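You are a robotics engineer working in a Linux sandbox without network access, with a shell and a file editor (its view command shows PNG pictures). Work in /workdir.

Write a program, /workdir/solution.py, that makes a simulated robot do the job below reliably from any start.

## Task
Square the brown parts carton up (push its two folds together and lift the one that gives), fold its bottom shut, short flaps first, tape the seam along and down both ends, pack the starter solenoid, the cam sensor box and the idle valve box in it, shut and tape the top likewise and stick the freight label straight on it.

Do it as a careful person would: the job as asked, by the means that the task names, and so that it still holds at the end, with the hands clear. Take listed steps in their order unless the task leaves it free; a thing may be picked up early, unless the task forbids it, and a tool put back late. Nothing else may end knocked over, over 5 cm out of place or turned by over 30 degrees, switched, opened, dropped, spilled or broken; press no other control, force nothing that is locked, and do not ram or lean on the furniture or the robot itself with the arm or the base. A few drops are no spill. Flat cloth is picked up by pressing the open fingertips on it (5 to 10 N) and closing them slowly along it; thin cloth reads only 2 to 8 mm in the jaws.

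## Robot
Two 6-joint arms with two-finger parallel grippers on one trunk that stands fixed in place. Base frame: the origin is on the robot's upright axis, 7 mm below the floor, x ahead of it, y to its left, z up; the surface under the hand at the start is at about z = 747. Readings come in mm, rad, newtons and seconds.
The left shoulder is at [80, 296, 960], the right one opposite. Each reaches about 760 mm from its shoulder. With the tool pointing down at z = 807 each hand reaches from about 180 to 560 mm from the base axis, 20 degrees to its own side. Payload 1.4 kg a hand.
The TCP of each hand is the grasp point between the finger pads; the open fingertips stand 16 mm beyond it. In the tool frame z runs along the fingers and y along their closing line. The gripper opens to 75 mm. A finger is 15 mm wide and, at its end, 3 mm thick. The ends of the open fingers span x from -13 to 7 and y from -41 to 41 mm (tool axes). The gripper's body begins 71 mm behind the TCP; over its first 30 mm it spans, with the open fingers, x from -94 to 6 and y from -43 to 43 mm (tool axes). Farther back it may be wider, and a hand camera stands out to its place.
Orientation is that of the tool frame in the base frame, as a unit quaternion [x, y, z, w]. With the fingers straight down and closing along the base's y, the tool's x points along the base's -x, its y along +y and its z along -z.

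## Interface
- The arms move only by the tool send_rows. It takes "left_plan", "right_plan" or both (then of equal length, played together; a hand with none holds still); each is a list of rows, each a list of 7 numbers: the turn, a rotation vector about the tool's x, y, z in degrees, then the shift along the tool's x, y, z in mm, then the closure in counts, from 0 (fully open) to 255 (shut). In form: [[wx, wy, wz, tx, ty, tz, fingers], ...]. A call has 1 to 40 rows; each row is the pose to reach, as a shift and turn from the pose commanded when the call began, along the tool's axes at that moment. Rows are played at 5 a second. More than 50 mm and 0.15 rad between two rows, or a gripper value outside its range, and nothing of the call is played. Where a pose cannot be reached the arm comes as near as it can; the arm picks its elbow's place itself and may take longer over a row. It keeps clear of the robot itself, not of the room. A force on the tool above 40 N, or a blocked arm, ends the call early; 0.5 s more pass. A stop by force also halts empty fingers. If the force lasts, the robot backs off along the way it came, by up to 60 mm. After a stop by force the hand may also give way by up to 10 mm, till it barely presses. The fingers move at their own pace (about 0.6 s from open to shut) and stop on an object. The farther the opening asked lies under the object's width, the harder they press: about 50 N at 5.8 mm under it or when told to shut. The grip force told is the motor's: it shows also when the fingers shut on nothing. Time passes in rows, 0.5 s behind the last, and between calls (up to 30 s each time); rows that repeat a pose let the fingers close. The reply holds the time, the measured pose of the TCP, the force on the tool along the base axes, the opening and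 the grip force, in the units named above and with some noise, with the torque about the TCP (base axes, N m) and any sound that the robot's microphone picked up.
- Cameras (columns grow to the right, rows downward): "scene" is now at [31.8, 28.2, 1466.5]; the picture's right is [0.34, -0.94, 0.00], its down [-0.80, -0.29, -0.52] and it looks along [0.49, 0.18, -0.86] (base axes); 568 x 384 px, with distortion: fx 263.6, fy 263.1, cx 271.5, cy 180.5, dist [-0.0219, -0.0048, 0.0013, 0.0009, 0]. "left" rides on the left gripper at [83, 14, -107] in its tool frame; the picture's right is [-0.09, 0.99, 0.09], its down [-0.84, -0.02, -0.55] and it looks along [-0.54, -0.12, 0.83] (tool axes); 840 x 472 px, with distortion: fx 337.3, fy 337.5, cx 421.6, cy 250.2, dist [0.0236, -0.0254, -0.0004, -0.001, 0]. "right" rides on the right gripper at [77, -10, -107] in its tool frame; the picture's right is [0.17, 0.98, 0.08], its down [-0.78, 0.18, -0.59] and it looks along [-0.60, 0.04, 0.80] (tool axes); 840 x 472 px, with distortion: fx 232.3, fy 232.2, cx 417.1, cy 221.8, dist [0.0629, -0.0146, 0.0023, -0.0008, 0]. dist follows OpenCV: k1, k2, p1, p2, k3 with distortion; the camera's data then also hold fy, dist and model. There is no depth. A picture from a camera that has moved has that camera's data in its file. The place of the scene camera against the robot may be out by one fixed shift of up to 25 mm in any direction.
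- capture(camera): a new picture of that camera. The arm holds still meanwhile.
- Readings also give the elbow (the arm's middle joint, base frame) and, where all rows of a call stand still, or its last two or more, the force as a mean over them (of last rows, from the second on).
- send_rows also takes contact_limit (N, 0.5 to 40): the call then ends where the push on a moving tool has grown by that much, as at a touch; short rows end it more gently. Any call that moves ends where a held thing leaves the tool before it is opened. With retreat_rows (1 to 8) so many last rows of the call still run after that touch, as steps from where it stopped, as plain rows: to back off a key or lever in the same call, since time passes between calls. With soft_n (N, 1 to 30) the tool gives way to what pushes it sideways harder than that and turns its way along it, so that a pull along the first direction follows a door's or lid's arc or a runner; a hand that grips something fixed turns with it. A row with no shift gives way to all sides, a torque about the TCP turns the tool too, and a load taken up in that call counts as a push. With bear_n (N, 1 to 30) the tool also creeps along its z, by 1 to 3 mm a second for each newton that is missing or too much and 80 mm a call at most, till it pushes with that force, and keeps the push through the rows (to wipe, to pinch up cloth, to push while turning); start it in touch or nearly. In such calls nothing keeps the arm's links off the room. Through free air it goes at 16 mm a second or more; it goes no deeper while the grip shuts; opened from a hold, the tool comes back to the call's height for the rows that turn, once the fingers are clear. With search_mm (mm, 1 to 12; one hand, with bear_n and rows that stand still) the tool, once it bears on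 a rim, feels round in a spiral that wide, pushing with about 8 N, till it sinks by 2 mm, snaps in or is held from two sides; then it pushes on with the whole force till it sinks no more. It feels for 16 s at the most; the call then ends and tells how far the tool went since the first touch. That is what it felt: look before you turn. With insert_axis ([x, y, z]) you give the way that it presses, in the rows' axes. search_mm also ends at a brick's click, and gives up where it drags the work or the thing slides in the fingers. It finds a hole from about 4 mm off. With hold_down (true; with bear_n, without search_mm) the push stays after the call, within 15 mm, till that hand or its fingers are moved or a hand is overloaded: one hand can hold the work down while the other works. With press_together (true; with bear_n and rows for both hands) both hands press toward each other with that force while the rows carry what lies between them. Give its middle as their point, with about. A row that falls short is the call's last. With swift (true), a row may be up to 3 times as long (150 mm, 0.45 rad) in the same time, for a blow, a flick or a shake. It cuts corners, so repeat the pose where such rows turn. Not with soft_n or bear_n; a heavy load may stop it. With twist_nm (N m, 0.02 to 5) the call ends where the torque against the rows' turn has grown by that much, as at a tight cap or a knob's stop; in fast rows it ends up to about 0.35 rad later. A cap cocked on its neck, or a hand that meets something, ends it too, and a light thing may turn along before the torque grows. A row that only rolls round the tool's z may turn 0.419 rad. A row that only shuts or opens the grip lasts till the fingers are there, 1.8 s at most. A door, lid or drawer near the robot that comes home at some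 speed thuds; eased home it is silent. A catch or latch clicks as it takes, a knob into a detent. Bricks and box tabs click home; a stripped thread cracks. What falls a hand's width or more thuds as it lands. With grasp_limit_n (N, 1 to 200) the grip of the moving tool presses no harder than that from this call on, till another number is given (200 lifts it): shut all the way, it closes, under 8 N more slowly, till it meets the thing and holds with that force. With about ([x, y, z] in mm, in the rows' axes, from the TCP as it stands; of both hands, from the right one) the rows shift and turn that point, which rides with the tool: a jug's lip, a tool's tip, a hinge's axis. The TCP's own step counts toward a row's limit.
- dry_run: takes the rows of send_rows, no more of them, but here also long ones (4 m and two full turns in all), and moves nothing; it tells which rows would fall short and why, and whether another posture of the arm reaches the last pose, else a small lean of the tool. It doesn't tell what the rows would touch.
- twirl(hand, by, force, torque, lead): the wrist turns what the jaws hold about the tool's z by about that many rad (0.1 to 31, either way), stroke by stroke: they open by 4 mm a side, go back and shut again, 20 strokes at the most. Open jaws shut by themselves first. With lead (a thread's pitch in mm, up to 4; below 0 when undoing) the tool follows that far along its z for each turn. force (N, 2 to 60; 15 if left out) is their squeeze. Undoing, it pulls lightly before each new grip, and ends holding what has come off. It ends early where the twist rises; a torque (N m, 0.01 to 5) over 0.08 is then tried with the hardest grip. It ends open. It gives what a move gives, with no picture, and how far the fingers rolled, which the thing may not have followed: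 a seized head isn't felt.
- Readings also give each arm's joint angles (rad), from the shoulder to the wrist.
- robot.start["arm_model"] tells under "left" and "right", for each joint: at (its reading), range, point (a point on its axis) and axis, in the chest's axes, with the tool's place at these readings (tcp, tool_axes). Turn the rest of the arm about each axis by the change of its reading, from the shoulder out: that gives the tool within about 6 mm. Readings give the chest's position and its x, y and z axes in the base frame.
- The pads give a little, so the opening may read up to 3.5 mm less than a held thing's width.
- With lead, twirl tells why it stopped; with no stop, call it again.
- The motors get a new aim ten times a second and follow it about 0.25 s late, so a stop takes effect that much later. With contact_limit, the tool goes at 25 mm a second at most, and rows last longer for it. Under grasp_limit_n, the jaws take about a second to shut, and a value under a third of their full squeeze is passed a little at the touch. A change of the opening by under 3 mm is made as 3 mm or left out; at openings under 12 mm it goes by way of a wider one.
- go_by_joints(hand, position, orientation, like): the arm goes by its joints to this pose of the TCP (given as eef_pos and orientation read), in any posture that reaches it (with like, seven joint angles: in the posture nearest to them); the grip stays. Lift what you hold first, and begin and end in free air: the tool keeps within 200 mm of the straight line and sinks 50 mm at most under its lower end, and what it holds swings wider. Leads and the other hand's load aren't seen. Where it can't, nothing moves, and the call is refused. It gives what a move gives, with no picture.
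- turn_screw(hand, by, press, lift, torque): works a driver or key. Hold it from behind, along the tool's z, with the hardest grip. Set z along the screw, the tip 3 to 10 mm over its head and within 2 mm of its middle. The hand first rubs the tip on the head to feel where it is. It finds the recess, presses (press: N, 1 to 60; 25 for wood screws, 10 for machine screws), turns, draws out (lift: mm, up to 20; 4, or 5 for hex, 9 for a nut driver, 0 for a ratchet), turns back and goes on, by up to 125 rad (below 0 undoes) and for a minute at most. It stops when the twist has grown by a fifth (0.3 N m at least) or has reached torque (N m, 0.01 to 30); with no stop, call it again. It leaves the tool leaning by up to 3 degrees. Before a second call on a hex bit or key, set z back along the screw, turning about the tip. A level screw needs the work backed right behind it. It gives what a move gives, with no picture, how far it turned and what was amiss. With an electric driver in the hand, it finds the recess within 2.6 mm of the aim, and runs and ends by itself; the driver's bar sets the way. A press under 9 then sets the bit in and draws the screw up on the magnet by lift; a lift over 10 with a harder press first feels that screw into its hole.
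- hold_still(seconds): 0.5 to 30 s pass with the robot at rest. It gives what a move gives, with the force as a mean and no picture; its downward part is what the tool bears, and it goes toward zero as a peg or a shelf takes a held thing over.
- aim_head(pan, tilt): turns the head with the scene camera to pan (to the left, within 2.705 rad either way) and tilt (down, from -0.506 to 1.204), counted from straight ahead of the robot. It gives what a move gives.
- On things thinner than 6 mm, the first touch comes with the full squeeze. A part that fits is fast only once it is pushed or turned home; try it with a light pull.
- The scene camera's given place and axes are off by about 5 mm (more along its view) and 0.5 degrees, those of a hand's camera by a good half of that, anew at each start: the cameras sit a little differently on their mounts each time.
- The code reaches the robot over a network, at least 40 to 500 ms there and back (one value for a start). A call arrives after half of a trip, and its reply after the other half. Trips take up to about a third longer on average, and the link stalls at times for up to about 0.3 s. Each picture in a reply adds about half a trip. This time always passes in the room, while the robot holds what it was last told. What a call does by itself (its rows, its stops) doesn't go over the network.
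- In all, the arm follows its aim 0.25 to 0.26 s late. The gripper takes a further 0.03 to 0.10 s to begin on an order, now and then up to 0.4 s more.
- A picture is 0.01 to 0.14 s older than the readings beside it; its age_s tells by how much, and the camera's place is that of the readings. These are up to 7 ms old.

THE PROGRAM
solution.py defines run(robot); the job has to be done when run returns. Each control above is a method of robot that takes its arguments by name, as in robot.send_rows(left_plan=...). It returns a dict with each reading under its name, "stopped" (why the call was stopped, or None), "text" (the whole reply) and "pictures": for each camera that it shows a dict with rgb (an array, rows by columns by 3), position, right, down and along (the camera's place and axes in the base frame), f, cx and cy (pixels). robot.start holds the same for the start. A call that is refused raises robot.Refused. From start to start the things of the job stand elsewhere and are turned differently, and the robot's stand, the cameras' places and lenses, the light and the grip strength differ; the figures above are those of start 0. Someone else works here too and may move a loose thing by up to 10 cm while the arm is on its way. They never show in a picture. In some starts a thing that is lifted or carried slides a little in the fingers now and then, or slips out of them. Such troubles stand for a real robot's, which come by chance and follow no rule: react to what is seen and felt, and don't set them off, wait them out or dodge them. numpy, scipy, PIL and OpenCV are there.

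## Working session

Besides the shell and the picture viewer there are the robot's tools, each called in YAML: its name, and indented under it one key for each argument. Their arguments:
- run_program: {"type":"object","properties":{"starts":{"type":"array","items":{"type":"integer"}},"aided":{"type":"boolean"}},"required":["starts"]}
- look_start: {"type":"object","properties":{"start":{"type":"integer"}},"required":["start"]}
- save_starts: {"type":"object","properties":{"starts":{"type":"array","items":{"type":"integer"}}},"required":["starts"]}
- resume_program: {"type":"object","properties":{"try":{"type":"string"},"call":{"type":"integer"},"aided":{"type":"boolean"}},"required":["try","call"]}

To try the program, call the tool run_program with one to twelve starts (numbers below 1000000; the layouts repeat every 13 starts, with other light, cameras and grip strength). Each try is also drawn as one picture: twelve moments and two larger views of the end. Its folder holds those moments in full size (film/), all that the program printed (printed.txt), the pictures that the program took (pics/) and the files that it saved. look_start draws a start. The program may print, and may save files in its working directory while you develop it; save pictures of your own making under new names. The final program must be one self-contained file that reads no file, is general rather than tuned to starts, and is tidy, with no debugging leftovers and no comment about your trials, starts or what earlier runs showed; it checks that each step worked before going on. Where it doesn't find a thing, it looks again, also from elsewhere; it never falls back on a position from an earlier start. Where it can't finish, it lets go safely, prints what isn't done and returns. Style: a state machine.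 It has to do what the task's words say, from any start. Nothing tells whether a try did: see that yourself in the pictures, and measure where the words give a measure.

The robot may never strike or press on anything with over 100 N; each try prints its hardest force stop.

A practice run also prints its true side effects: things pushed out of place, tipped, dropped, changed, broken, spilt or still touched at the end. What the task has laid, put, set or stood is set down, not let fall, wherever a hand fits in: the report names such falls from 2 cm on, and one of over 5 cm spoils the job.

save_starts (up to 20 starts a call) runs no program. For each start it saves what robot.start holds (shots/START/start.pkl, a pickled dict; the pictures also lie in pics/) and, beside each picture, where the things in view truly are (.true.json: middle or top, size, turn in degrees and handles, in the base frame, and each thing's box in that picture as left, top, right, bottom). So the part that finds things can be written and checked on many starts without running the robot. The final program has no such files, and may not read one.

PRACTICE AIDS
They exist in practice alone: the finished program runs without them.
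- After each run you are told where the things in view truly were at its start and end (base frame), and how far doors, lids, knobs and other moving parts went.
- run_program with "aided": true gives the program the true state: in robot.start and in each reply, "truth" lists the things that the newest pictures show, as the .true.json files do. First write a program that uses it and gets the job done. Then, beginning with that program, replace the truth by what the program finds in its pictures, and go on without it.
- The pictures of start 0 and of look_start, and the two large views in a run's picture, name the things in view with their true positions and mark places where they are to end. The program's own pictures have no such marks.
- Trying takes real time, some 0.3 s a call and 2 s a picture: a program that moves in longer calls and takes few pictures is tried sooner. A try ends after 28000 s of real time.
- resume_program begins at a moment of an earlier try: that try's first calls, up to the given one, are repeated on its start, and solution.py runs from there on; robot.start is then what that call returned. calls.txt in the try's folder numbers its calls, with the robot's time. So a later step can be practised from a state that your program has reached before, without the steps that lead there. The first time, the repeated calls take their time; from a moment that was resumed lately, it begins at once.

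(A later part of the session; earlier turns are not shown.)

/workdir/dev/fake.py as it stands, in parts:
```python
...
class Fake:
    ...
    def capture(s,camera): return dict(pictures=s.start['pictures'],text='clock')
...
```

```bash
cd /workdir && cat > dev/endsheet.py <<'EOF'
import sys,glob,cv2,numpy as np
ims=[]
for D in sorted(glob.glob(f'/workdir/runs/{sys.argv[1]}_start*')):
    im=cv2.imread(sorted(glob.glob(D+'/film/*.png'))[-1])[20:260,160:600]
    im=cv2.resize(im,None,fx=1.2,fy=1.2,interpolation=cv2.INTER_CUBIC); cv2.putText(im,D[-3:],(5,20),0,.7,(0,0,255),2); ims.append(im)
while len(ims)%3: ims.append(0*ims[0])
cv2.imwrite('/tmp/a.png',np.vstack([np.hstack(ims[i:i+3]) for i in range(0,len(ims),3)]))
EOF
python3 dev/endsheet.py 130; cat src/pack.py
```

```text
def pick_room(rig, part, P, G):
    """The room that each grasp leaves at the part's place P, and which way round the part is best taken for it."""
    rooms = [leeway(rig, "left", np.stack([T @ G, pose(85 * UP) @ T @ G], 1), (part.name, "arm", "bench"), part.gape)
             for T in (P, P @ turn(UP, 180))]
    over_bench = box_gap(moved(P @ G, hand_balls(part.gape)), rig.room["bench"])
    return np.minimum(np.max(rooms, 0), 4 * over_bench + 4), P @ turn(UP, 180 * np.argmax(rooms, 0))


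def floor_of(rig, carton):
    """Axes on the floor of the upright carton, x along it toward the robot."""
    return pose([*carton.K[:2, 3], rig.table + 2 * CARD], rot(UP, heading(-np.sign(carton.K[0, 0]) * carton.K[:3, 0])))


def packing_rooms(rig, carton, parts):
    yield 50 * rig.margin("left", floor_of(rig, carton) @ pose([-36, -32, 40], rot(Y, 25) @ frame(-UP, -Y))) - 3
    yield on_bench(rig, *carton.K[:2, 3]) - 50
    yield footing(rig, carton.boxes()) + 5
    for part in parts:
        yield box_gap(np.r_[part.P[:3, 3], 0][None], [(carton.K, (LENGTH, WIDTH, 400))]) / 8


def way_in(rig, carton, part, packed, takes):
    """A grasp that `takes` allows, the tool's poses from the part's seat up out of the carton, and their least room.

    The first two parts lie side by side at the far end, the last one before them. A beam search finds the way."""
    floor, half, chance = floor_of(rig, carton), part.size / 2, np.random.default_rng(0)
    boxes = carton_boxes(carton.K, (None,) * 4, carton.top) + [box for other in packed for box in other.boxes(floor @ other.P)]
    lips = [(T @ pose(FLAP / 2 * UP), (24, size[1], 14)) for T, size in boxes[4:8]]
    arm, hand, load = rig.arms["left"], hand_balls(part.size[1] + 8), part.balls() - [0, 0, 0, 3]

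    def room(P, G):
        q, margin = arm.joints(P @ G)
        gap = np.minimum(box_gap(arm_balls(arm, q, hand), boxes), box_gap(moved(P, load), boxes + lips))
        return 6 + np.minimum(np.minimum(3 * gap, 200 * margin - 12), 45)

    low, high = (((-60, 34, 0, -26, 0), (-42, 48, 12, 0, 18)),
                 ((-60, -44, 0, -26, -18), (-42, -24, 26, 4, 4)),
                 ((94 - half[0], -20, -6, 6, -4), (110 - half[0], 20, 14, 32, 16)))[len(packed)]
    u, v, along, tilt, lean = chance.uniform(low, high, (3000, 5)).T
    G = part.grasp(along, -tilt)
    P = floor @ pose(np.column_stack([u, v, half[2] * cosd(lean) + half[1] * np.abs(sind(lean))]),
                     rot(UP, chance.uniform(-5, 5, len(u))) @ rot(X, lean))
    least = room(P, G)
    keep = np.argsort(-least)[:200]
    ways, G, least = P[keep, None], G[keep], np.minimum(least[keep], takes(G[keep]))
    cost = np.exp(-least / 6)
    for _ in range(14):
        keep = np.repeat(np.argsort(cost)[:25], 40)
        last, step = ways[keep, -1], chance.uniform(-1, 1, (len(keep), 5))
        P = pose(last[:, :3, 3] + step[:, :3] * [7, 5, 0] + 13.5 * UP,
                 rot(X, 4 * step[:, 2]) @ rot(Y, 5 * step[:, 3]) @ rot(UP, 2 * step[:, 4]) @ last[:, :3, :3])
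        now, ahead = room(P, G[keep]), room(pose(25 * UP) @ P, G[keep])
        ways, G, least = np.concatenate([ways[keep], P[:, None]], 1), G[keep], np.minimum(least[keep], now)
        cost = cost[keep] + np.exp(-now / 6) + 0.1 * np.exp(-ahead / 12) + 0.003 * (step ** 2).sum(1)
    best = np.argmin(cost)
    return G[best], ways[best] @ G[best], least[best]


def check_held(rig, part):
    if abs(rig.opening("left") + 2 - part.size[1]) > 8:
        raise Failed(f"the {part.name} is not in the hand as it should be")


def fetch(rig, part, G, held):
    """Takes a last look at a part, grips it with the tool at G and lifts it; it then sits in the hand as `held`."""
    P = pick_room(rig, part, part.P, G[None])[1][0]
    travel(rig, "left", pose(85 * UP) @ P @ G, closure(part.gape), rest=3)
    part.confirm(rig, "left")
    way_round = turn(UP, 180 * (part.P[:3, 0] @ P[:3, 0] < 0))
    if apart(part.P @ way_round, P) > 130:
        raise Failed(f"the {part.name} lies otherwise than it seemed to")
    P, part.lost = part.P @ way_round, True
    descend(rig, "left", P @ G)
    rig.grip(rows=7, options={"grasp_limit_n": part.squeeze}, left=SHUT)
    check_held(rig, part)
    part.hold(rig, "left", way_round @ held)
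    try:
        rig.move(speed=60, left=pose(50 * UP) @ P @ G)
    except Slipped:
        rig.grip(rows=7, left=SHUT)
        check_held(rig, part)
        rig.move(speed=60, left=pose(50 * UP) @ P @ G)
        rig.anchor("left")
    check_held(rig, part)


def let_go(rig, hand, gap):
    """Lets what the hand holds bear on what is under it, and opens by that much."""
    rig.arms[hand].take()
    rig.move(speed=60, rest=2, **{hand: pushing(rig.aim(hand), -0.5 * UP)})
    rig.grip(rows=3, options={"grasp_limit_n": 200}, **{hand: closure(rig.opening(hand) + gap)})


def restaging_grasps(rig, part):
    """The best grasps of a part where it lies, how it then sits in the hand, and the room that each leaves."""
    choices = np.meshgrid(vec(-24, 0, 24) / part.weight, range(-50, 51, 10), range(-16, 17, 8), (0, 0.6))
    along, tilt, lean, deeper = np.reshape(choices, (4, -1))
    G, held = part.grasp(along, tilt, lean, deeper), part.grasp(along, tilt, 0, deeper)
    sure = 24 - np.abs(lean) - 0.06 * part.weight * np.abs(tilt - 20) - 0.2 * np.abs(along) + 8 * deeper
    taken = np.minimum(pick_room(rig, part, part.P, G)[0] + 0.2 * sure - 3, sure)
    keep = np.argsort(-taken)[:50]
    return G[keep], held[keep], taken[keep]


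def restage(rig, part, wanted):
    """Sets a part down anew, where the grasp `wanted` can take it. A part that is hemmed in is drawn out first."""
    G, held, taken = restaging_grasps(rig, part)
    plain = part.grasp(np.zeros(5), np.arange(-40, 41, 20))
    if taken[0] < 9 and draw_out(rig, part, lambda P: pick_room(rig, part, P, plain)[0].max()):
        G, held, taken = restaging_grasps(rig, part)

    def at(x, y, yaw):
        return pose([x, y, part.P[2, 3]], rot(UP, yaw))

    def rooms(place):
        yield footing(rig, part.boxes(at(*place)), (part.name,)) - 20
        yield on_bench(rig, *place[:2]) - 40
        yield pick_room(rig, part, at(*place), wanted[None])[0][0] - 8
        yield np.minimum(taken, pick_room(rig, part, at(*place), held)[0]).max()

    places = places_round(vec(400, 210, heading(part.P[:3, 0])), range(-120, 121, 30), range(-120, 181, 30), range(-90, 90, 30))
    place, room = roomiest(places, rooms, min(18, taken.max()))
    if room <= 0:
        raise Failed(f"the {part.name} is out of reach")
    laid, P = pick_room(rig, part, at(*place), held)
    k = np.argmax(np.minimum(taken, laid))
    way_round = inv(part.P) @ pick_room(rig, part, part.P, G)[1][k]
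    fetch(rig, part, G[k], held[k])
    travel(rig, "left", pose(40 * UP) @ P[k] @ held[k], rest=0)
    rig.move(speed=70, left=P[k] @ held[k])
    part.lay(rig, P[k] @ way_round)
    part.lost = False
    let_go(rig, "left", 30)
    rig.move(left=pose(60 * UP) @ P[k] @ held[k])


def put_in(rig, carton, part, G, way):
    """Takes a part down the way to its seat in the carton; from then on its pose counts from the carton's floor."""
    try:
        fetch(rig, part, G, G)
        reach_for_carton(rig, "left", way[-1], SHUT)
        rig.move(speed=70, rest=2, left=list(way[-2::-1]))
        if (rig.tool("left") - way[0])[2, 3] > 14:
            rig.move(speed=90, left=list(way[2:]))
            raise Failed(f"the {part.name} does not go down into the carton")
    except Failed:
        over_carton = (np.abs((inv(carton.K) @ rig.tool("left"))[:2, 3]) < [LENGTH / 2, WIDTH / 2]).all()
        if rig.opening("left") > 15 or not over_carton:
            raise
    P = rig.tool("left") @ inv(G)
    part.P = inv(floor_of(rig, carton)) @ pose([*P[:2, 3], rig.table + 2 * CARD + part.size[2] / 2], rot(UP, heading(P[:3, 0])))
    del rig.things[part.name]
    let_go(rig, "left", 11)
    rig.move(speed=90, left=[*way[1:][way[1:, 2, 3] > rig.aim("left")[2, 3]], way[-1]])
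```

View /tmp/a.png

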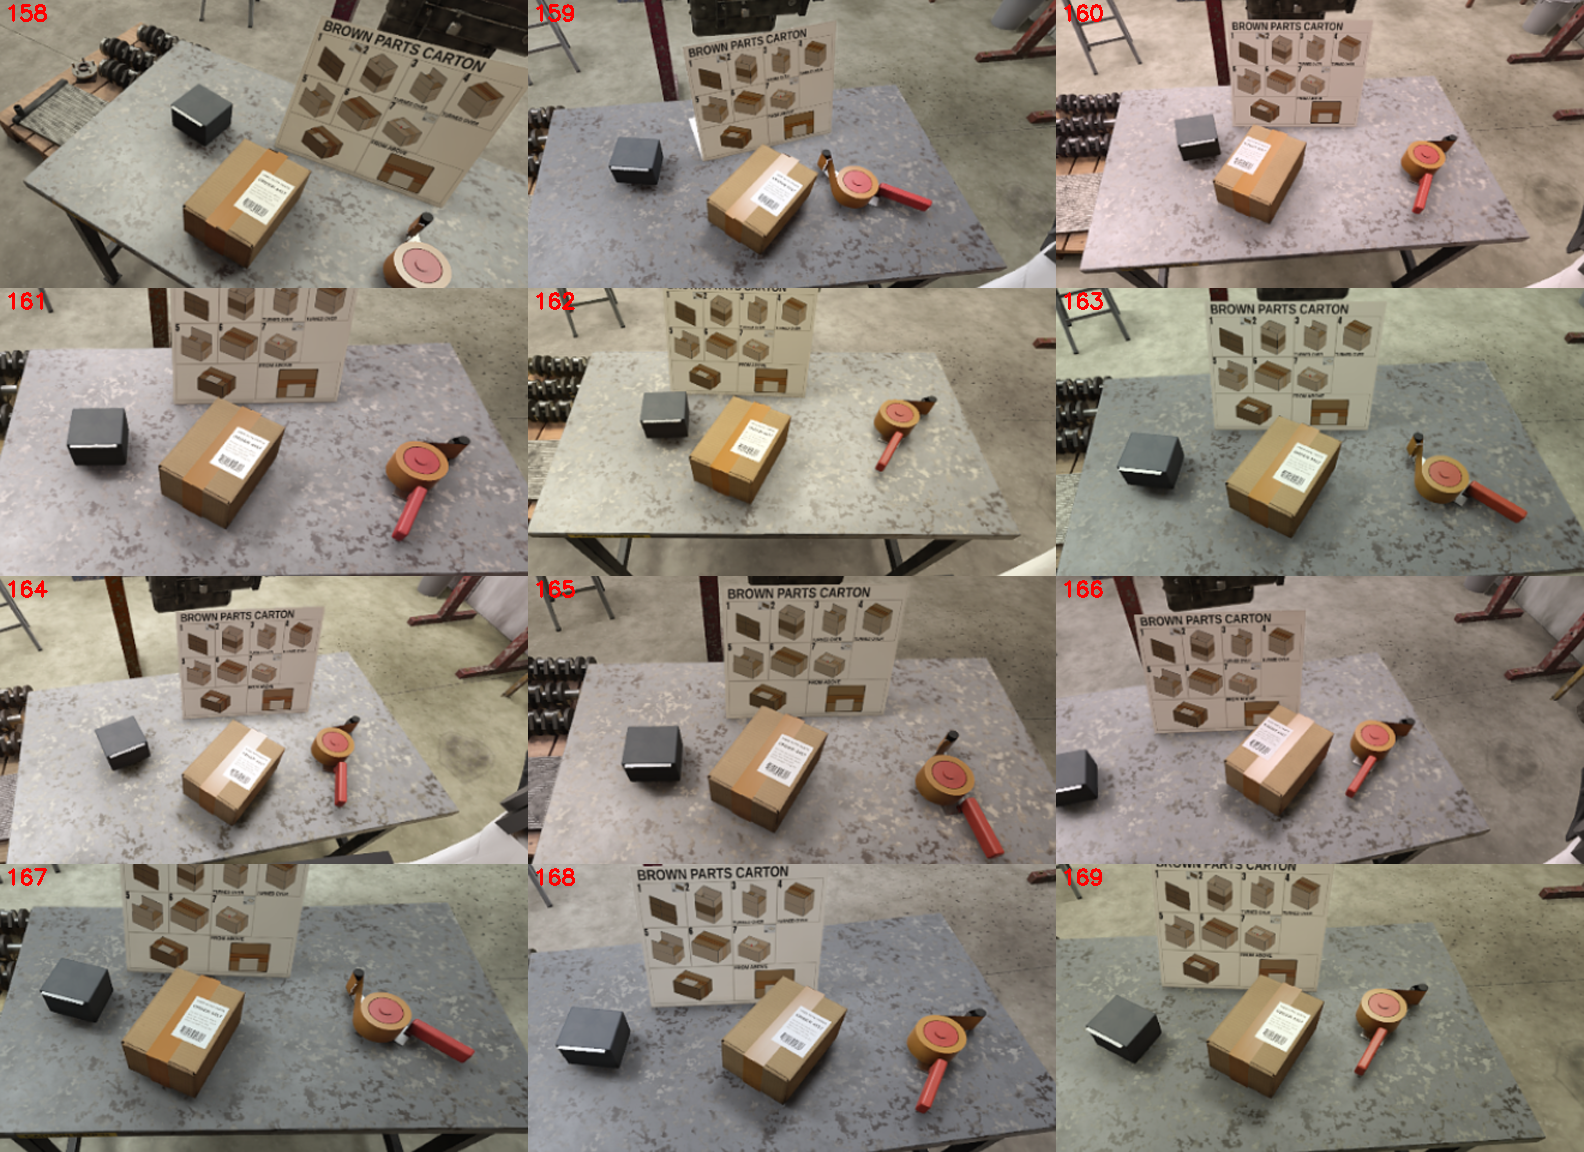

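```bash
cd /workdir && sed -n 255,375p runs/130_start160/calls.txt | cut -c1-110 | grep -n -v "send_rows" | head -50; sed -n 255,262p runs/130_start160/calls.txt; ls runs/130_start160/pics | grep png | tr '\n' ' '; grep -n "class Part" -A45 src/find.py
```

```text
4:258 681.5 s capture
10:264 700.6 s capture
12:266 706.9 s capture
17:271 720.4 s capture
26:280 747.5 s capture
28:282 752.7 s capture
36:290 768.1 s capture
38:292 776.5 s capture
48:302 798.6 s capture
53:307 812.3 s capture
62:316 839.8 s capture
64:318 845.1 s capture
72:326 860.3 s capture
74:328 866.0 s capture
79:333 880.0 s capture
88:342 908.4 s capture
90:344 913.9 s capture
97:351 927.3 s capture
99:353 935.0 s capture
109:363 955.4 s capture
114:368 967.6 s capture
255 675.6 s send_rows
256 677.5 s send_rows
257 681.2 s send_rows
258 681.5 s capture
259 687.9 s send_rows
260 689.2 s send_rows
261 690.8 s send_rows
262 696.0 s send_rows
000_left.png 000_right.png 000_scene.png 003_scene.png 005_left.png 008_left.png 010_left.png 013_left.png 015_left.png 018_left.png 020_left.png 023_left.png 025_left.png 028_left.png 032_right.png 035_right.png 037_right.png 040_right.png 042_right.png 045_right.png 047_right.png 050_right.png 052_right.png 055_right.png 057_scene.png 059_right.png 070_scene.png 074_scene.png 081_scene.png 084_scene.png 097_scene.png 099_scene.png 109_scene.png 111_scene.png 120_scene.png 122_scene.png 127_scene.png 140_scene.png 142_scene.png 151_scene.png 153_scene.png 158_scene.png 172_scene.png 174_scene.png 183_scene.png 185_scene.png 194_scene.png 196_scene.png 200_scene.png 202_scene.png 210_scene.png 212_scene.png 216_scene.png 218_right.png 222_right.png 224_scene.png 229_right.png 259_scene.png 260_scene.png 261_scene.png 264_scene.png 269_scene.png 272_scene.png 279_scene.png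 280_scene.png 282_left.png 287_scene.png 293_scene.png 295_left.png 300_scene.png 309_scene.png 311_scene.png 319_scene.png 321_left.png 331_left.png 337_scene.png 346_scene.png 348_scene.png 356_scene.png 358_left.png 363_scene.png 372_scene.png 374_left.png 381_scene.png 383_left.png 393_left.png 398_scene.png 407_scene.png 409_left.png 414_scene.png 420_scene.png 422_left.png 432_left.png 437_scene.png 443_scene.png 445_scene.png 453_scene.png 455_scene.png 463_scene.png 465_scene.png 469_scene.png 471_scene.png 479_scene.png 481_scene.png 485_scene.png 487_scene.png 500_scene.png 502_scene.png 510_scene.png 512_scene.png 516_scene.png 518_scene.png 526_scene.png 528_scene.png 532_scene.png 534_right.png 538_right.png 540_scene.png 545_right.png 573_scene.png 574_scene.png 576_scene.png 581_scene.png 582_scene.png 587_scene.png 588_scene.png 595_scene.png 596_scene.png 598_right.png 606_scene.png 84:class Part(Thing):
85-    """A thing to pack, with the squeeze that it takes, about what it weighs and how deep it is gripped."""
86-    stretch, turns, overhang = 0.04, (0, -25, 25, 55, 90, -55), 60
87-
88-    def __init__(self, name, colour, size, squeeze, weight, bite):
89-        super().__init__(name, colour, size[2] / 2)
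90-        self.nominal, self.squeeze, self.weight, self.bite = vec(*size), squeeze, weight, bite
91-        self.solids = box_edges([(np.eye(4), self.nominal)])
92-
93-    @property
94-    def size(self):
95-        return self.scale * self.nominal
96-
97-    @property
98-    def crown(self):
99-        return (self.size[2] / 2 - 1) * UP
100-
101-    @property
102-    def gape(self):
103-        return min(self.size[1] + 24, 75)
104-
105-    def marks(self, own, dark, bare):
106-        length, width, height = self.nominal
107-        around = rim(0, 0, height / 2, length + 50, width + 50)
108-        return [(own, 1, patch(0, 0, height / 2, length - 10, width - 10)), (own, -0.5, around), (bare, 0.5, around)]
109-
110-    def boxes(self, P):
111-        return [(P, self.size)]
112-
113-    def balls(self):
114-        return outline_balls(self.boxes(np.eye(4)), 0.0)
115-
116-    def grasp(self, along, tilt, lean=0.0, deeper=0.0):
117-        place = np.multiply.outer(along, X) + np.multiply.outer((self.size[2] / 2 - self.bite) * (1 - deeper), UP)
118-        return pose(place, rot(X, lean) @ rot(Y, tilt) @ frame(-UP, -Y))
119-
120-
121-class Solenoid(Part):
122-    """A brass can between a dark flange and a black cap; x points toward the cap, and P keeps the fingers off the flange."""
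123-    turns, least, overhang = range(0, 360, 30), 1.2, -5
124-
125-    def __init__(self):
126-        super().__init__("starter solenoid", BRASS, (98, 46, 46), 30, 4.5, 20)
127-        self.solids = [drum_edges(pose(-6 * X) @ turn(Y, 90), 22, 50)]
128-
129-    def match(self, view, shades, own, placed, starts, reaches):
```

```bash
cd /workdir && python3 - <<'EOF'
import cv2,numpy as np
ims=[]
for D,ns in (('160',(280,287,293,300,309,311,319,337,346,356,363,372,381,398,407,414,420,437)),):
    for n in ns:
        im=cv2.imread(f'runs/130_start{D}/pics/{n:03d}_scene.png')[90:290,130:370]
        im=cv2.resize(im,None,fx=1.1,fy=1.1,interpolation=cv2.INTER_CUBIC); im=(255*(im/255.)**0.7).astype(np.uint8); cv2.putText(im,str(n),(5,20),0,.7,(0,0,255),2); ims.append(im)
cv2.imwrite('/tmp/a.png',np.vstack([np.hstack(ims[i:i+6]) for i in range(0,len(ims),6)]))
EOF
```

```text
(no output)
```

View /tmp/a.png

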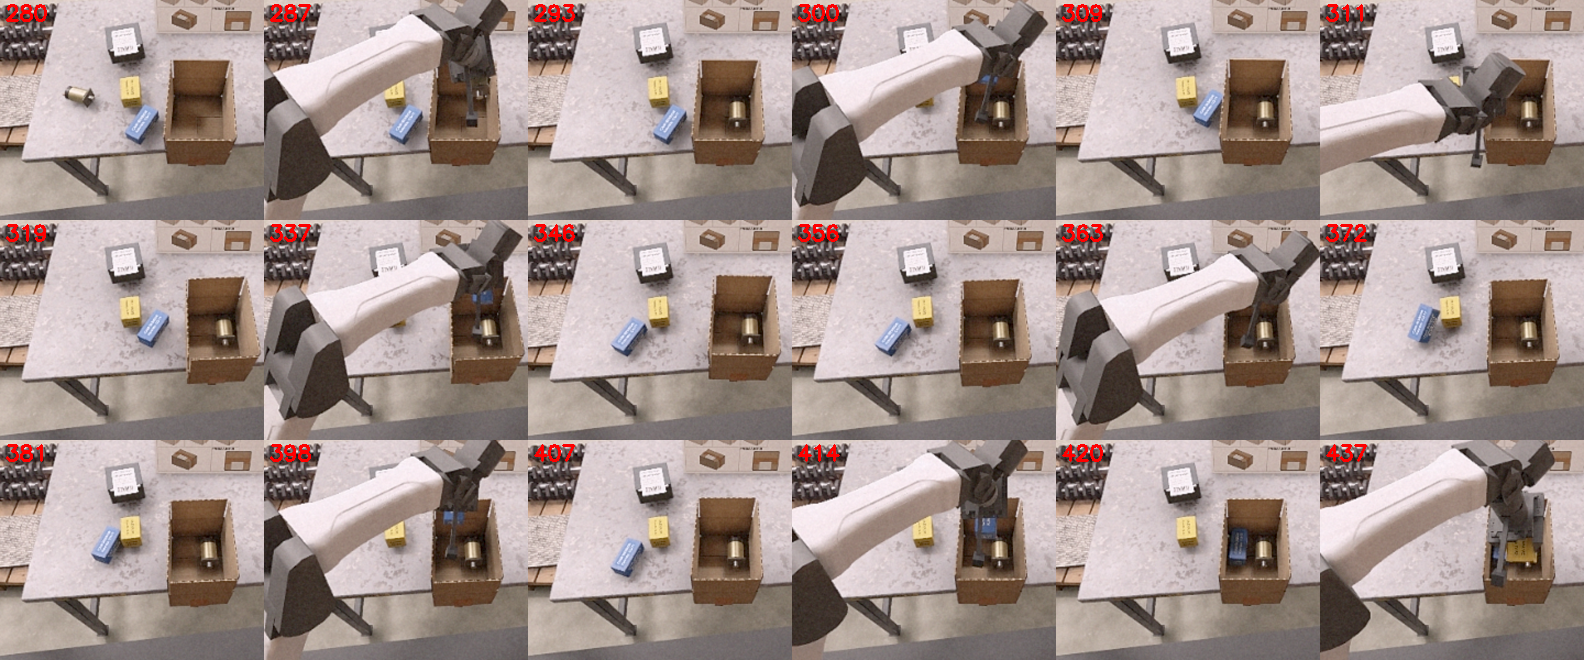

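```bash
cd /workdir && cp solution.py /tmp/solution_130.py && cat > solution.py <<'EOF'
def run(robot):
    r = robot.capture(camera="scene")
    print(r["left_eef_pos"], r["left_orientation"], r["left_ft_force"], r["left_opening"])
    r2 = robot.capture(camera="left")
    for t in r["truth"] + r2["truth"]:
        if 'flap' not in t['name']: print(t['name'], t.get('centre', t.get('top')), t.get('yaw'), t.get('tilt'), t.get('size'))
EOF
sed -n 268,280p runs/130_start160/calls.txt; grep -n capture runs/130_start167/calls.txt | sed -n 55,72p | tr '\n' ' '; ls runs/130_start167/pics | grep png | sed -n 58,80p | tr '\n' ' '
```

```text
268 714.0 s send_rows
269 715.9 s send_rows
270 720.1 s send_rows
271 720.4 s capture
272 727.3 s send_rows
273 732.1 s send_rows
274 734.1 s send_rows
275 737.8 s send_rows
276 739.8 s send_rows
277 741.5 s send_rows
278 744.1 s send_rows
279 747.2 s send_rows
280 747.5 s capture
206:206 456.0 s capture 211:211 465.0 s capture 240:240 537.9 s capture 241:241 538.2 s capture 242:242 538.3 s capture 245:245 551.3 s capture 250:250 565.5 s capture 253:253 576.7 s capture 260:260 604.4 s capture 261:261 604.8 s capture 263:263 612.6 s capture 268:268 627.6 s capture 274:274 645.2 s capture 279:279 665.1 s capture 281:281 669.2 s capture 291:291 688.7 s capture 296:296 700.4 s capture 305:305 727.5 s capture 233_scene.png 238_right.png 270_scene.png 271_scene.png 272_scene.png 275_scene.png 280_scene.png 283_scene.png 290_scene.png 291_scene.png 293_left.png 298_scene.png 304_scene.png 309_scene.png 311_left.png 321_left.png 327_scene.png 336_scene.png 338_left.png 343_scene.png 349_scene.png 351_left.png 356_scene.png 
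```

resume_program:
  try: "130_start160"
  call: 272
  aided: true

```text
start 160: the program crashed; ended at 728 s after 1 calls; force stops 0; side effects: wj sensor box is still touched; picture: runs/131_start160/film.png
truly, at the start (base frame, mm): brown parts carton middle [457.0, -135.0, 747.0], turned -73.0 degrees; starter solenoid middle [523.0, 266.0, 768.0], turned 67.0 degrees; brown parts carton inside top [414.0, -147.0, 828.0], turned -73.0 degrees; cam sensor box middle [398.0, 67.0, 767.0], turned -36.0 degrees; idle valve box middle [515.0, 100.0, 772.0], turned -178.0 degrees; freight label middle [692.0, 113.0, 820.0], turned -83.0 degrees; brown parts carton left bottom flap middle [363.0, -126.0, 753.0], turned to 0.0 degrees (shut 90.0, open 0.0); brown parts carton front bottom flap middle [369.0, -161.0, 747.0], turned to 0.0 degrees (shut 90.0, open 0.0); brown parts carton left wall middle [447.0, -101.0, 753.0], turned to 2.0 degrees (shut 90.0, open 0.0); brown parts carton back bottom flap middle [415.0, -314.0, 756.0], turned to 0.0 degrees (shut 90.0, open 0.0); brown parts carton back wall middle [502.0, -288.0, 756.0], turned to 178.0 degrees (shut 90.0, open 0.0); brown parts carton left top flap middle [530.0, -76.0, 753.0], turned to 0.0 degrees (shut 90.0, open 0.0); brown parts carton front top flap middle [544.0, -109.0, 747.0], turned to 0.0 degrees (shut 90.0, open 0.0); brown parts carton back top flap middle [590.0, -262.0, 756.0], turned to 0.0 degrees (shut 90.0, open 0.0)
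truly, at the end (base frame, mm): brown parts carton middle [390.0, -15.0, 797.0], turned -9.0 degrees; starter solenoid middle [417.0, -138.0, 774.0], turned -8.0 degrees; brown parts carton inside top [377.0, -96.0, 753.0], turned -9.0 degrees; cam sensor box middle [453.0, -77.0, 814.0], turned -37.0 degrees; idle valve box middle [515.0, 100.0, 772.0], turned -178.0 degrees; freight label middle [692.0, 113.0, 820.0], turned -83.0 degrees; brown parts carton right wall middle [495.0, -115.0, 797.0], turned to 87.6 degrees (shut 90.0, open 0.0); brown parts carton right bottom flap middle [455.0, -110.0, 751.0], turned to 89.8 degrees (shut 90.0, open 0.0); brown parts carton front bottom flap middle [383.0, -55.0, 747.0], turned to 90.1 degrees (shut 90.0, open 0.0); brown parts carton right top flap middle [497.0, -115.0, 885.0], turned to -1.6 degrees (shut 90.0, open 0.0); brown parts carton front top flap middle [390.0, -15.0, 889.0], turned to -0.1 degrees (shut 90.0, open 0.0); brown parts carton back bottom flap middle [377.0, -138.0, 747.0], turned to 90.2 degrees (shut 90.0, open 0.0); brown parts carton back wall middle [370.0, -178.0, 797.0], turned to 92.4 degrees (shut 90.0, open 0.0); brown parts carton back top flap middle [370.0, -177.0, 889.0], turned to 1.4 degrees (shut 90.0, open 0.0); brown parts carton left bottom flap middle [305.0, -83.0, 751.0], turned to 89.9 degrees (shut 90.0, open 0.0); brown parts carton left wall middle [265.0, -78.0, 797.0], turned to 87.6 degrees (shut 90.0, open 0.0)
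truly, parts that move: brown parts carton left bottom flap turns from 90 (shut) to 0 (open) degrees: 0 at the start, -5.6 to 156.6 on the way, 89.9 at the end; brown parts carton front bottom flap turns from 90 (shut) to 0 (open) degrees: 0 at the start, 0 to 90.3 on the way, 90.1 at the end; brown parts carton left wall turns from 90 (shut) to 0 (open) degrees: 2 at the start, 2 to 135 on the way, 87.6 at the end; brown parts carton back bottom flap turns from 90 (shut) to 0 (open) degrees: 0 at the start, -2.5 to 90.3 on the way, 90.2 at the end; brown parts carton back wall turns from 90 (shut) to 0 (open) degrees: 178 at the start, 45 to 178 on the way, 92.4 at the end; brown parts carton left top flap turns from 90 (shut) to 0 (open) degrees: 0 at the start, 0 to 0 on the way, 0 at the end; brown parts carton front top flap turns from 90 (shut) to 0 (open) degrees: 0 at the start, -0.1 to 3.2 on the way, -0.1 at the end; brown parts carton back top flap turns from 90 (shut) to 0 (open) degrees: 0 at the start, -0.2 to 1.5 on the way, 1.4 at the end
Traceback (most recent call last):
  File "solution.py", line 3, in run
    print(r["left_eef_pos"], r["left_orientation"], r["left_ft_force"], r["left_opening"])
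          ~^^^^^^^^^^^^^^^^
KeyError: 'left_eef_pos'
```

```bash
cd /workdir && cat > solution.py <<'EOF'
def run(robot):
    r = robot.start
    print(r["left_eef_pos"], r["left_orientation"], r["left_ft_force"], r["left_moment"], r["left_opening"], r["text"][-600:])
    for c in ("scene", "left", "right"):
        for t in robot.capture(camera=c)["truth"]:
            if 'carton' not in t['name']: print(t['name'], t.get('centre'), t.get('yaw'), t.get('tilt'), t.get('size'))
EOF
```

```text
(no output)
```

resume_program:
  try: "130_start160"
  call: 272
  aided: true

```text
start 160: the program ran to its end; ended at 729 s after 3 calls; force stops 0; side effects: wj sensor box is still touched; picture: runs/132_start160/film.png
truly, at the start (base frame, mm): brown parts carton middle [457.0, -135.0, 747.0], turned -73.0 degrees; starter solenoid middle [523.0, 266.0, 768.0], turned 67.0 degrees; brown parts carton inside top [414.0, -147.0, 828.0], turned -73.0 degrees; cam sensor box middle [398.0, 67.0, 767.0], turned -36.0 degrees; idle valve box middle [515.0, 100.0, 772.0], turned -178.0 degrees; freight label middle [692.0, 113.0, 820.0], turned -83.0 degrees; brown parts carton left bottom flap middle [363.0, -126.0, 753.0], turned to 0.0 degrees (shut 90.0, open 0.0); brown parts carton front bottom flap middle [369.0, -161.0, 747.0], turned to 0.0 degrees (shut 90.0, open 0.0); brown parts carton left wall middle [447.0, -101.0, 753.0], turned to 2.0 degrees (shut 90.0, open 0.0); brown parts carton back bottom flap middle [415.0, -314.0, 756.0], turned to 0.0 degrees (shut 90.0, open 0.0); brown parts carton back wall middle [502.0, -288.0, 756.0], turned to 178.0 degrees (shut 90.0, open 0.0); brown parts carton left top flap middle [530.0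, -76.0, 753.0], turned to 0.0 degrees (shut 90.0, open 0.0); brown parts carton front top flap middle [544.0, -109.0, 747.0], turned to 0.0 degrees (shut 90.0, open 0.0); brown parts carton back top flap middle [590.0, -262.0, 756.0], turned to 0.0 degrees (shut 90.0, open 0.0)
truly, at the end (base frame, mm): brown parts carton middle [390.0, -15.0, 797.0], turned -9.0 degrees; starter solenoid middle [416.0, -138.0, 774.0], turned -8.0 degrees; brown parts carton inside top [377.0, -96.0, 753.0], turned -9.0 degrees; cam sensor box middle [453.0, -77.0, 814.0], turned -37.0 degrees; freight label middle [692.0, 113.0, 820.0], turned -83.0 degrees; brown parts carton right wall middle [495.0, -115.0, 797.0], turned to 87.6 degrees (shut 90.0, open 0.0); brown parts carton right bottom flap middle [455.0, -110.0, 751.0], turned to 89.8 degrees (shut 90.0, open 0.0); brown parts carton front bottom flap middle [383.0, -55.0, 747.0], turned to 90.1 degrees (shut 90.0, open 0.0); brown parts carton right top flap middle [497.0, -115.0, 885.0], turned to -1.6 degrees (shut 90.0, open 0.0); brown parts carton front top flap middle [390.0, -15.0, 889.0], turned to -0.1 degrees (shut 90.0, open 0.0); brown parts carton back bottom flap middle [377.0, -138.0, 747.0], turned to 90.2 degrees (shut 90.0, open 0.0); brown parts carton back wall middle [370.0, -178.0, 797.0], turned to 92.4 degrees (shut 90.0, open 0.0); brown parts carton back top flap middle [370.0, -177.0, 889.0], turned to 1.4 degrees (shut 90.0, open 0.0); brown parts carton left bottom flap middle [305.0, -83.0, 751.0], turned to 89.9 degrees (shut 90.0, open 0.0); brown parts carton left wall middle [265.0, -78.0, 797.0], turned to 87.6 degrees (shut 90.0, open 0.0); brown parts carton left top flap middle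 [265.0, -78.0, 885.0], turned to 0.0 degrees (shut 90.0, open 0.0)
truly, parts that move: brown parts carton left bottom flap turns from 90 (shut) to 0 (open) degrees: 0 at the start, 0 to 89.9 on the way, 89.9 at the end; brown parts carton front bottom flap turns from 90 (shut) to 0 (open) degrees: 0 at the start, 0 to 90.1 on the way, 90.1 at the end; brown parts carton left wall turns from 90 (shut) to 0 (open) degrees: 2 at the start, 2 to 87.6 on the way, 87.6 at the end; brown parts carton back bottom flap turns from 90 (shut) to 0 (open) degrees: 0 at the start, 0 to 90.2 on the way, 90.2 at the end; brown parts carton back wall turns from 90 (shut) to 0 (open) degrees: 178 at the start, 92.4 to 178 on the way, 92.4 at the end; brown parts carton left top flap turns from 90 (shut) to 0 (open) degrees: 0 at the start, 0 to 0 on the way, 0 at the end; brown parts carton front top flap turns from 90 (shut) to 0 (open) degrees: 0 at the start, -0.1 to 0 on the way, -0.1 at the end; brown parts carton back top flap turns from 90 (shut) to 0 (open) degrees: 0 at the start, 0 to 1.4 on the way, 1.4 at the end
[435.2, -75.6, 814.6] [0.107, 0.955, 0.096, 0.258] [-0.8, -0.7, 5.8] [-0.06, -0.16, 0.0] 48.0 0.942, 2.073, 0.607]
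left_elbow: [218.9, 101.0, 1082.0]
right_eef_pos: [161.8, -591.7, 1003.8]
right_orientation: [0.268, 0.962, -0.037, 0.03]
right_ft_force: [-0.6, -0.2, -1.2]
right_mean force: [-0.43, 0.55, -0.48]
right_moment: [-0.01, -0.02, 0.0]
right_opening: 0.0
right_grip_force: 42.8
right_joint angles: [-1.152, 0.192, 0.0, 1.511, 1.344, 1.573, -0.609]
right_elbow: [89.2, -364.0, 1219.0]
left joints allow a turn about the tool's z of: [2.793, -1.396]
chest position: [-0.1, 0.0, 959.8]
chest axes: [[1.0, 0.0, 0.0001], [0.0, 1.0, 0.0], [-0.0001, 0.0, 1.0]]
head pan, tilt: [-0.099, 1.051]
starter solenoid [417.0, -138.0, 774.0] -8.0 4 [102.0, 52.0, 47.0]
cam sensor box [453.0, -77.0, 814.0] -37.0 62 [108.0, 49.0, 43.0]
idle valve box [515.0, 100.0, 772.0] -178.0 0 [81.0, 59.0, 54.0]
freight label [692.0, 113.0, 820.0] -83.0 0 [76.0, 114.0, 0.0]
starter solenoid [417.0, -138.0, 774.0] -8.0 4 [102.0, 52.0, 47.0]
cam sensor box [453.0, -77.0, 814.0] -37.0 62 [108.0, 49.0, 43.0]
freight label [692.0, 113.0, 820.0] -83.0 0 [76.0, 114.0, 0.0]
starter solenoid [416.0, -138.0, 774.0] -8.0 4 [102.0, 52.0, 47.0]
cam sensor box [453.0, -77.0, 814.0] -37.0 62 [108.0, 49.0, 43.0]
freight label [692.0, 113.0, 820.0] -83.0 0 [76.0, 114.0, 0.0]
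```

```bash
cd /workdir && cp /tmp/solution_130.py solution.py; ls runs/132_start160/pics; python3 - <<'EOF'
import cv2,numpy as np,glob
D='runs/132_start160/'
s=cv2.imread(sorted(glob.glob(D+'pics/*scene.png'))[-1])[70:290,170:390]
l=cv2.imread(sorted(glob.glob(D+'pics/*left.png'))[-1])
f=cv2.imread(sorted(glob.glob(D+'film/*.png'))[-1])[20:260,220:460]
im=np.hstack([cv2.resize(s,(472,472),interpolation=cv2.INTER_CUBIC),l[:,100:740],cv2.resize(f,(472,472),interpolation=cv2.INTER_CUBIC)])
cv2.imwrite('/tmp/a.png',(255*(im/255.)**0.7).astype(np.uint8))
EOF
```

```text
321_scene.json
321_scene.png
322_left.json
322_left.png
323_right.json
323_right.png
```

View /tmp/a.png

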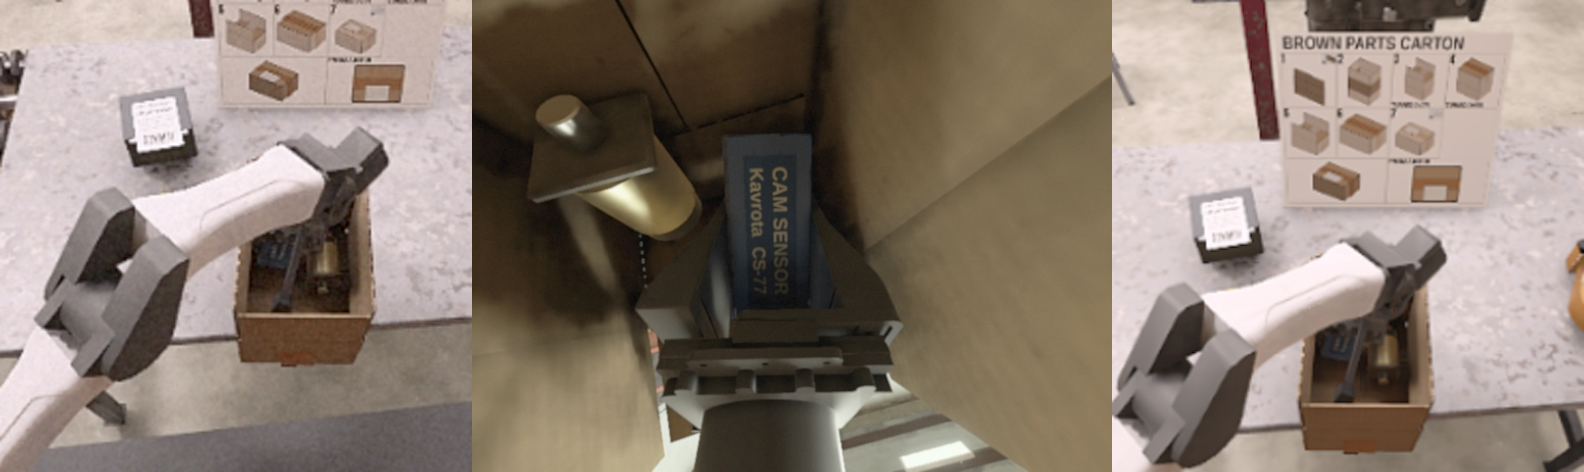

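```bash
cd /workdir && sed -n 90,140p dev/wrap.py; grep -n "def new_parts" -A6 src/find.py; grep -n "def reach_for_carton" -A22 src/*.py; sed -n 1,83p src/find.py; ./mk UNTIL=fold_top_short
```

```text
    r=f(*a)
    if 'standing' not in caller(3): log(SPY.n,' place',caller(1),P3(r[0]) if r[0].ndim==2 else I(r[0]),round(r[1]))
    return r
@around(Stroke,'go')
def _(f,s,*keys):
    r=f(s,*keys); log('    roller',I(keys[-1]),I(s.roller()),f='moves.txt'); return r
def _trace(name):
    @around(None,name)
    def _(f,*a,**k):
        log(SPY.n,name,*[P3(x) if isinstance(x,np.ndarray) and x.shape==(4,4) else x for x in a[2:4] if isinstance(x,int) or isinstance(x,np.ndarray) and x.shape==(4,4)]); return f(*a,**k)
for _n in 'flare steady press_shut drag square_up carry bend tuck push_down move_gun tape roll_over restage put_in tow latch lay_label rub_label seek_all_over roll_gun draw_out'.split(): _trace(_n)
@around(Failed,'__init__')
def _(f,e,*a): f(e,*a); log('!!',SPY.n,a[0][:110],'@',caller(4))
def run(robot):
    global SPY,JOB
    if 'CK' in globals():
        d=loads(base64.b64decode(CK)); SPY=Spy(robot,d['n']); SPY.truth={**d['truth'],**SPY.truth}; JOB=d['job']; JOB.rig.robot=SPY; JOB.troubles=(Failed,robot.Refused); JOB.tries=0
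    else: SPY=Spy(robot); JOB=Job(SPY)
    try:
        if 'main' in globals(): return main(JOB)
        if 'CK' in globals() and JOB.carton is not None: JOB.look()
        if 'UNTIL' in globals():
            JOB.TRIES=globals().get('TRIES',2)
            while JOB.state not in (UNTIL,'done') and JOB.step(): pass
        else: JOB.run()
    except Exception as e: log('CRASH',' < '.join(f'{f.name}:{f.line[:70]}' for f in traceback.extract_tb(e.__traceback__)[:0:-1] if f.name not in ('_','<lambda>')),repr(e))
    log('END',SPY.n,JOB.state,round(JOB.rig.reading['clock']),'s cpu',round(time.process_time())); checkpoint(JOB)
@around(None,'route')
def _(f,rig,hand,start,goal,skip,width):
    try: return f(rig,hand,start,goal,skip,width)
    except Failed:
        q=np.array([rig.joints(hand),goal]); names=[*rig.room,'arm']
        log('   route',*q,{n:I(g) for n in names for g in [clearance(rig,hand,q,[m for m in names if m!=n],width)[:,0]] if g.min()<25}); checkpoint(JOB,'route'); raise
@around(None,'standoff')
def _(f,rig,hand,q,skip,width):
    r=f(rig,hand,q,skip,width); a=rig.arms[hand]
    g=[box_gap(moved(a.tool(x),tool_balls(a,width)),[] if 'carton' in skip else rig.room.get('carton',[])) for x in (r[0],r[-1])]
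    if g[0]<22: log('   standoff',caller(5).replace('<genexpr><','').replace('travel<',''),I(g),f='standoff.txt')
    return r
285:def new_parts():
286-    """The parts, in the order in which they are packed."""
287-    return [Solenoid(), Part("cam sensor box", BLUE, (100, 45, 40), 12, 1.2, 11),
288-            Part("idle valve box", YELLOW, (75, 55, 50), 12, 1.5, 9)]
289-
290-
291-def on_bench(rig, x, y):
src/find.py:475:def reach_for_carton(rig, hand, T, grip):
src/find.py-476-    """Takes a hand to a pose by the carton, and makes sure that the carton has stayed where it was meanwhile."""
src/find.py-477-    travel(rig, hand, T, grip, rest=0)
src/find.py-478-    view, likely = card_map(rig, *survey(rig))
src/find.py-479-    known, load = covered(rig, view, ["carton"]), silhouette(view, [apply(rig.tool(hand), rig.arms[hand].held[:, :3])])
src/find.py-480-    near = cv2.dilate(known.astype(np.uint8), np.ones((41, 41))) > 0
src/find.py-481-    fresh = (likely > 0.75) & (rig.card_seen < 0.25) & near & ~known & (load == 0)
src/find.py-482-    if cv2.erode(fresh.astype(np.uint8), np.ones((3, 3))).sum() > 40:
src/find.py-483-        raise Failed("the carton is no longer where it was")
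BROWN, AMBER, RED = (0.2, 0.3), (0.3, 0.45), (0.5, 0.03)
BLUE, YELLOW, BRASS = (-0.22, -0.27), (0.17, 0.65), (0.08, 0.25)
ROLLER, ROLLER_RADIUS = vec(149, -51, 0), 12.5
LABEL, FEEDER, OVERHANG = vec(114, 76, 0.4), vec(118, 120, 75), 24.0
INWARD = places_round(np.zeros(3), range(-280, 121, 40), range(-160, 201, 40), 0)[1:]


class Thing:
    """Something on the bench: its pose P, `level` above the bench, and its scale against the nominal size.

    Each kind tells its colour, its solids of that colour, the marks that find it and the boxes that it fills."""
    area, yaws, least, stretch, overhang = (190, 760, -300, 520), range(0, 360, 10), 0.8, 1e-3, 400
    hand, middle = "left", np.zeros(3)

    def __init__(self, name, colour, level):
        self.name, self.colour, self.level = name, colour, level
        self.P, self.scale, self.plainness, self.lost = None, 1.0, 1.0, True

    def paint(self, shades):
        return likeness(shades, self.colour)

    def shape(self, P, scale):
        return [apply(P, scale * solid) for solid in self.solids]

    def presence(self, view, likely):
        """How much of the thing's place shows its colour; NaN if the place is hidden."""
        inside = likely[silhouette(view, self.shape(self.P, self.scale)) > 0]
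        return np.nanmean(inside) if np.isfinite(inside).sum() > 0.3 * len(inside) else np.nan

    def guess(self, rig, view, shades, hidden):
        """The score of the likeliest place on the bench, its x, y and yaw, and the map of the thing's colour."""
        own = np.where(hidden | off_bench(rig, view, self.overhang), 0, self.paint(shades)).astype(np.float32)
        dark, bare = (np.where(hidden, blank, image).astype(np.float32)
                      for image, blank in ((darkness(shades), 0), (bareness(shades), 0.6)))
        return *search(view, rig.table, self.area, self.yaws, self.marks(own, dark, bare)), own

    def locate(self, rig, view, shades, hidden):
        """Looks for the thing all over the bench, but not at the hidden pixels. False if it is not there."""
        score, (x, y, yaw), own = self.guess(rig, view, shades, hidden)
        if score < self.least:
            return False
        self.P = pose([x, y, rig.table + self.scale * self.level], rot(UP, yaw))
        own[hidden] = np.nan
        self.fit(rig, view, shades, own, 0.3, (5, 3, 2))
        self.plainness, self.lost = self.presence(view, own), False
        self.lay(rig, self.P)
        return True

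    def lay(self, rig, P):
        self.P, rig.things[self.name], rig.room[self.name] = P, self, self.boxes(P)

    def hold(self, rig, hand, G):
        """Notes that a hand has taken the thing off the bench, with the tool at G in the thing's axes."""
        rig.room.pop(self.name, None)
        rig.arms[hand].take(moved(inv(G), self.balls()), self.weight, apply(inv(G), self.middle), self.P @ G)

    def confirm(self, rig, camera):
        """Takes a last look before the thing is gripped, and corrects its pose by that."""
        view = rig.look(camera)
        shades = against_bench(view, rig.table, *self.P[:2, 3], 170)
        own = np.where(hidden_by_arms(rig, view), np.nan, self.paint(shades)).astype(np.float32)
        fits = self.fit(rig, view, shades, own, 0.55, (5, 3, 2) if camera == "scene" else (16, 9, 5, 2.5))
        self.lay(rig, self.P)
        self.lost = self.presence(view, own) < (0.35 if fits else 0.6) * self.plainness
        if self.lost:
            raise Failed(f"the {self.name} is no longer where it was")

    def fit(self, rig, view, shades, own, least, reaches):
        """Sets the thing where the picture shows its outline, if at least that share of the outline fits."""
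        def placed(x):
            scale = 1 + np.clip(x[3], -0.12, 0.12)
            return pose([*(self.P[:2, 3] + x[:2]), rig.table + scale * self.level], rot(UP, x[2]) @ self.P[:3, :3]), scale

        x, share = self.match(view, shades, own, placed, [vec(0, 0, yaw, 0) for yaw in self.turns], reaches)
        if share >= least:
            self.P, self.scale = placed(x)
        return share >= least

    def match(self, view, shades, own, placed, starts, reaches):
        return max((fit_outline([(view, own)], lambda x: self.shape(*placed(x)), start, (10, 10, 12, self.stretch), reaches)
                    for start in starts), key=lambda fit: fit[1], default=(None, 0))
```

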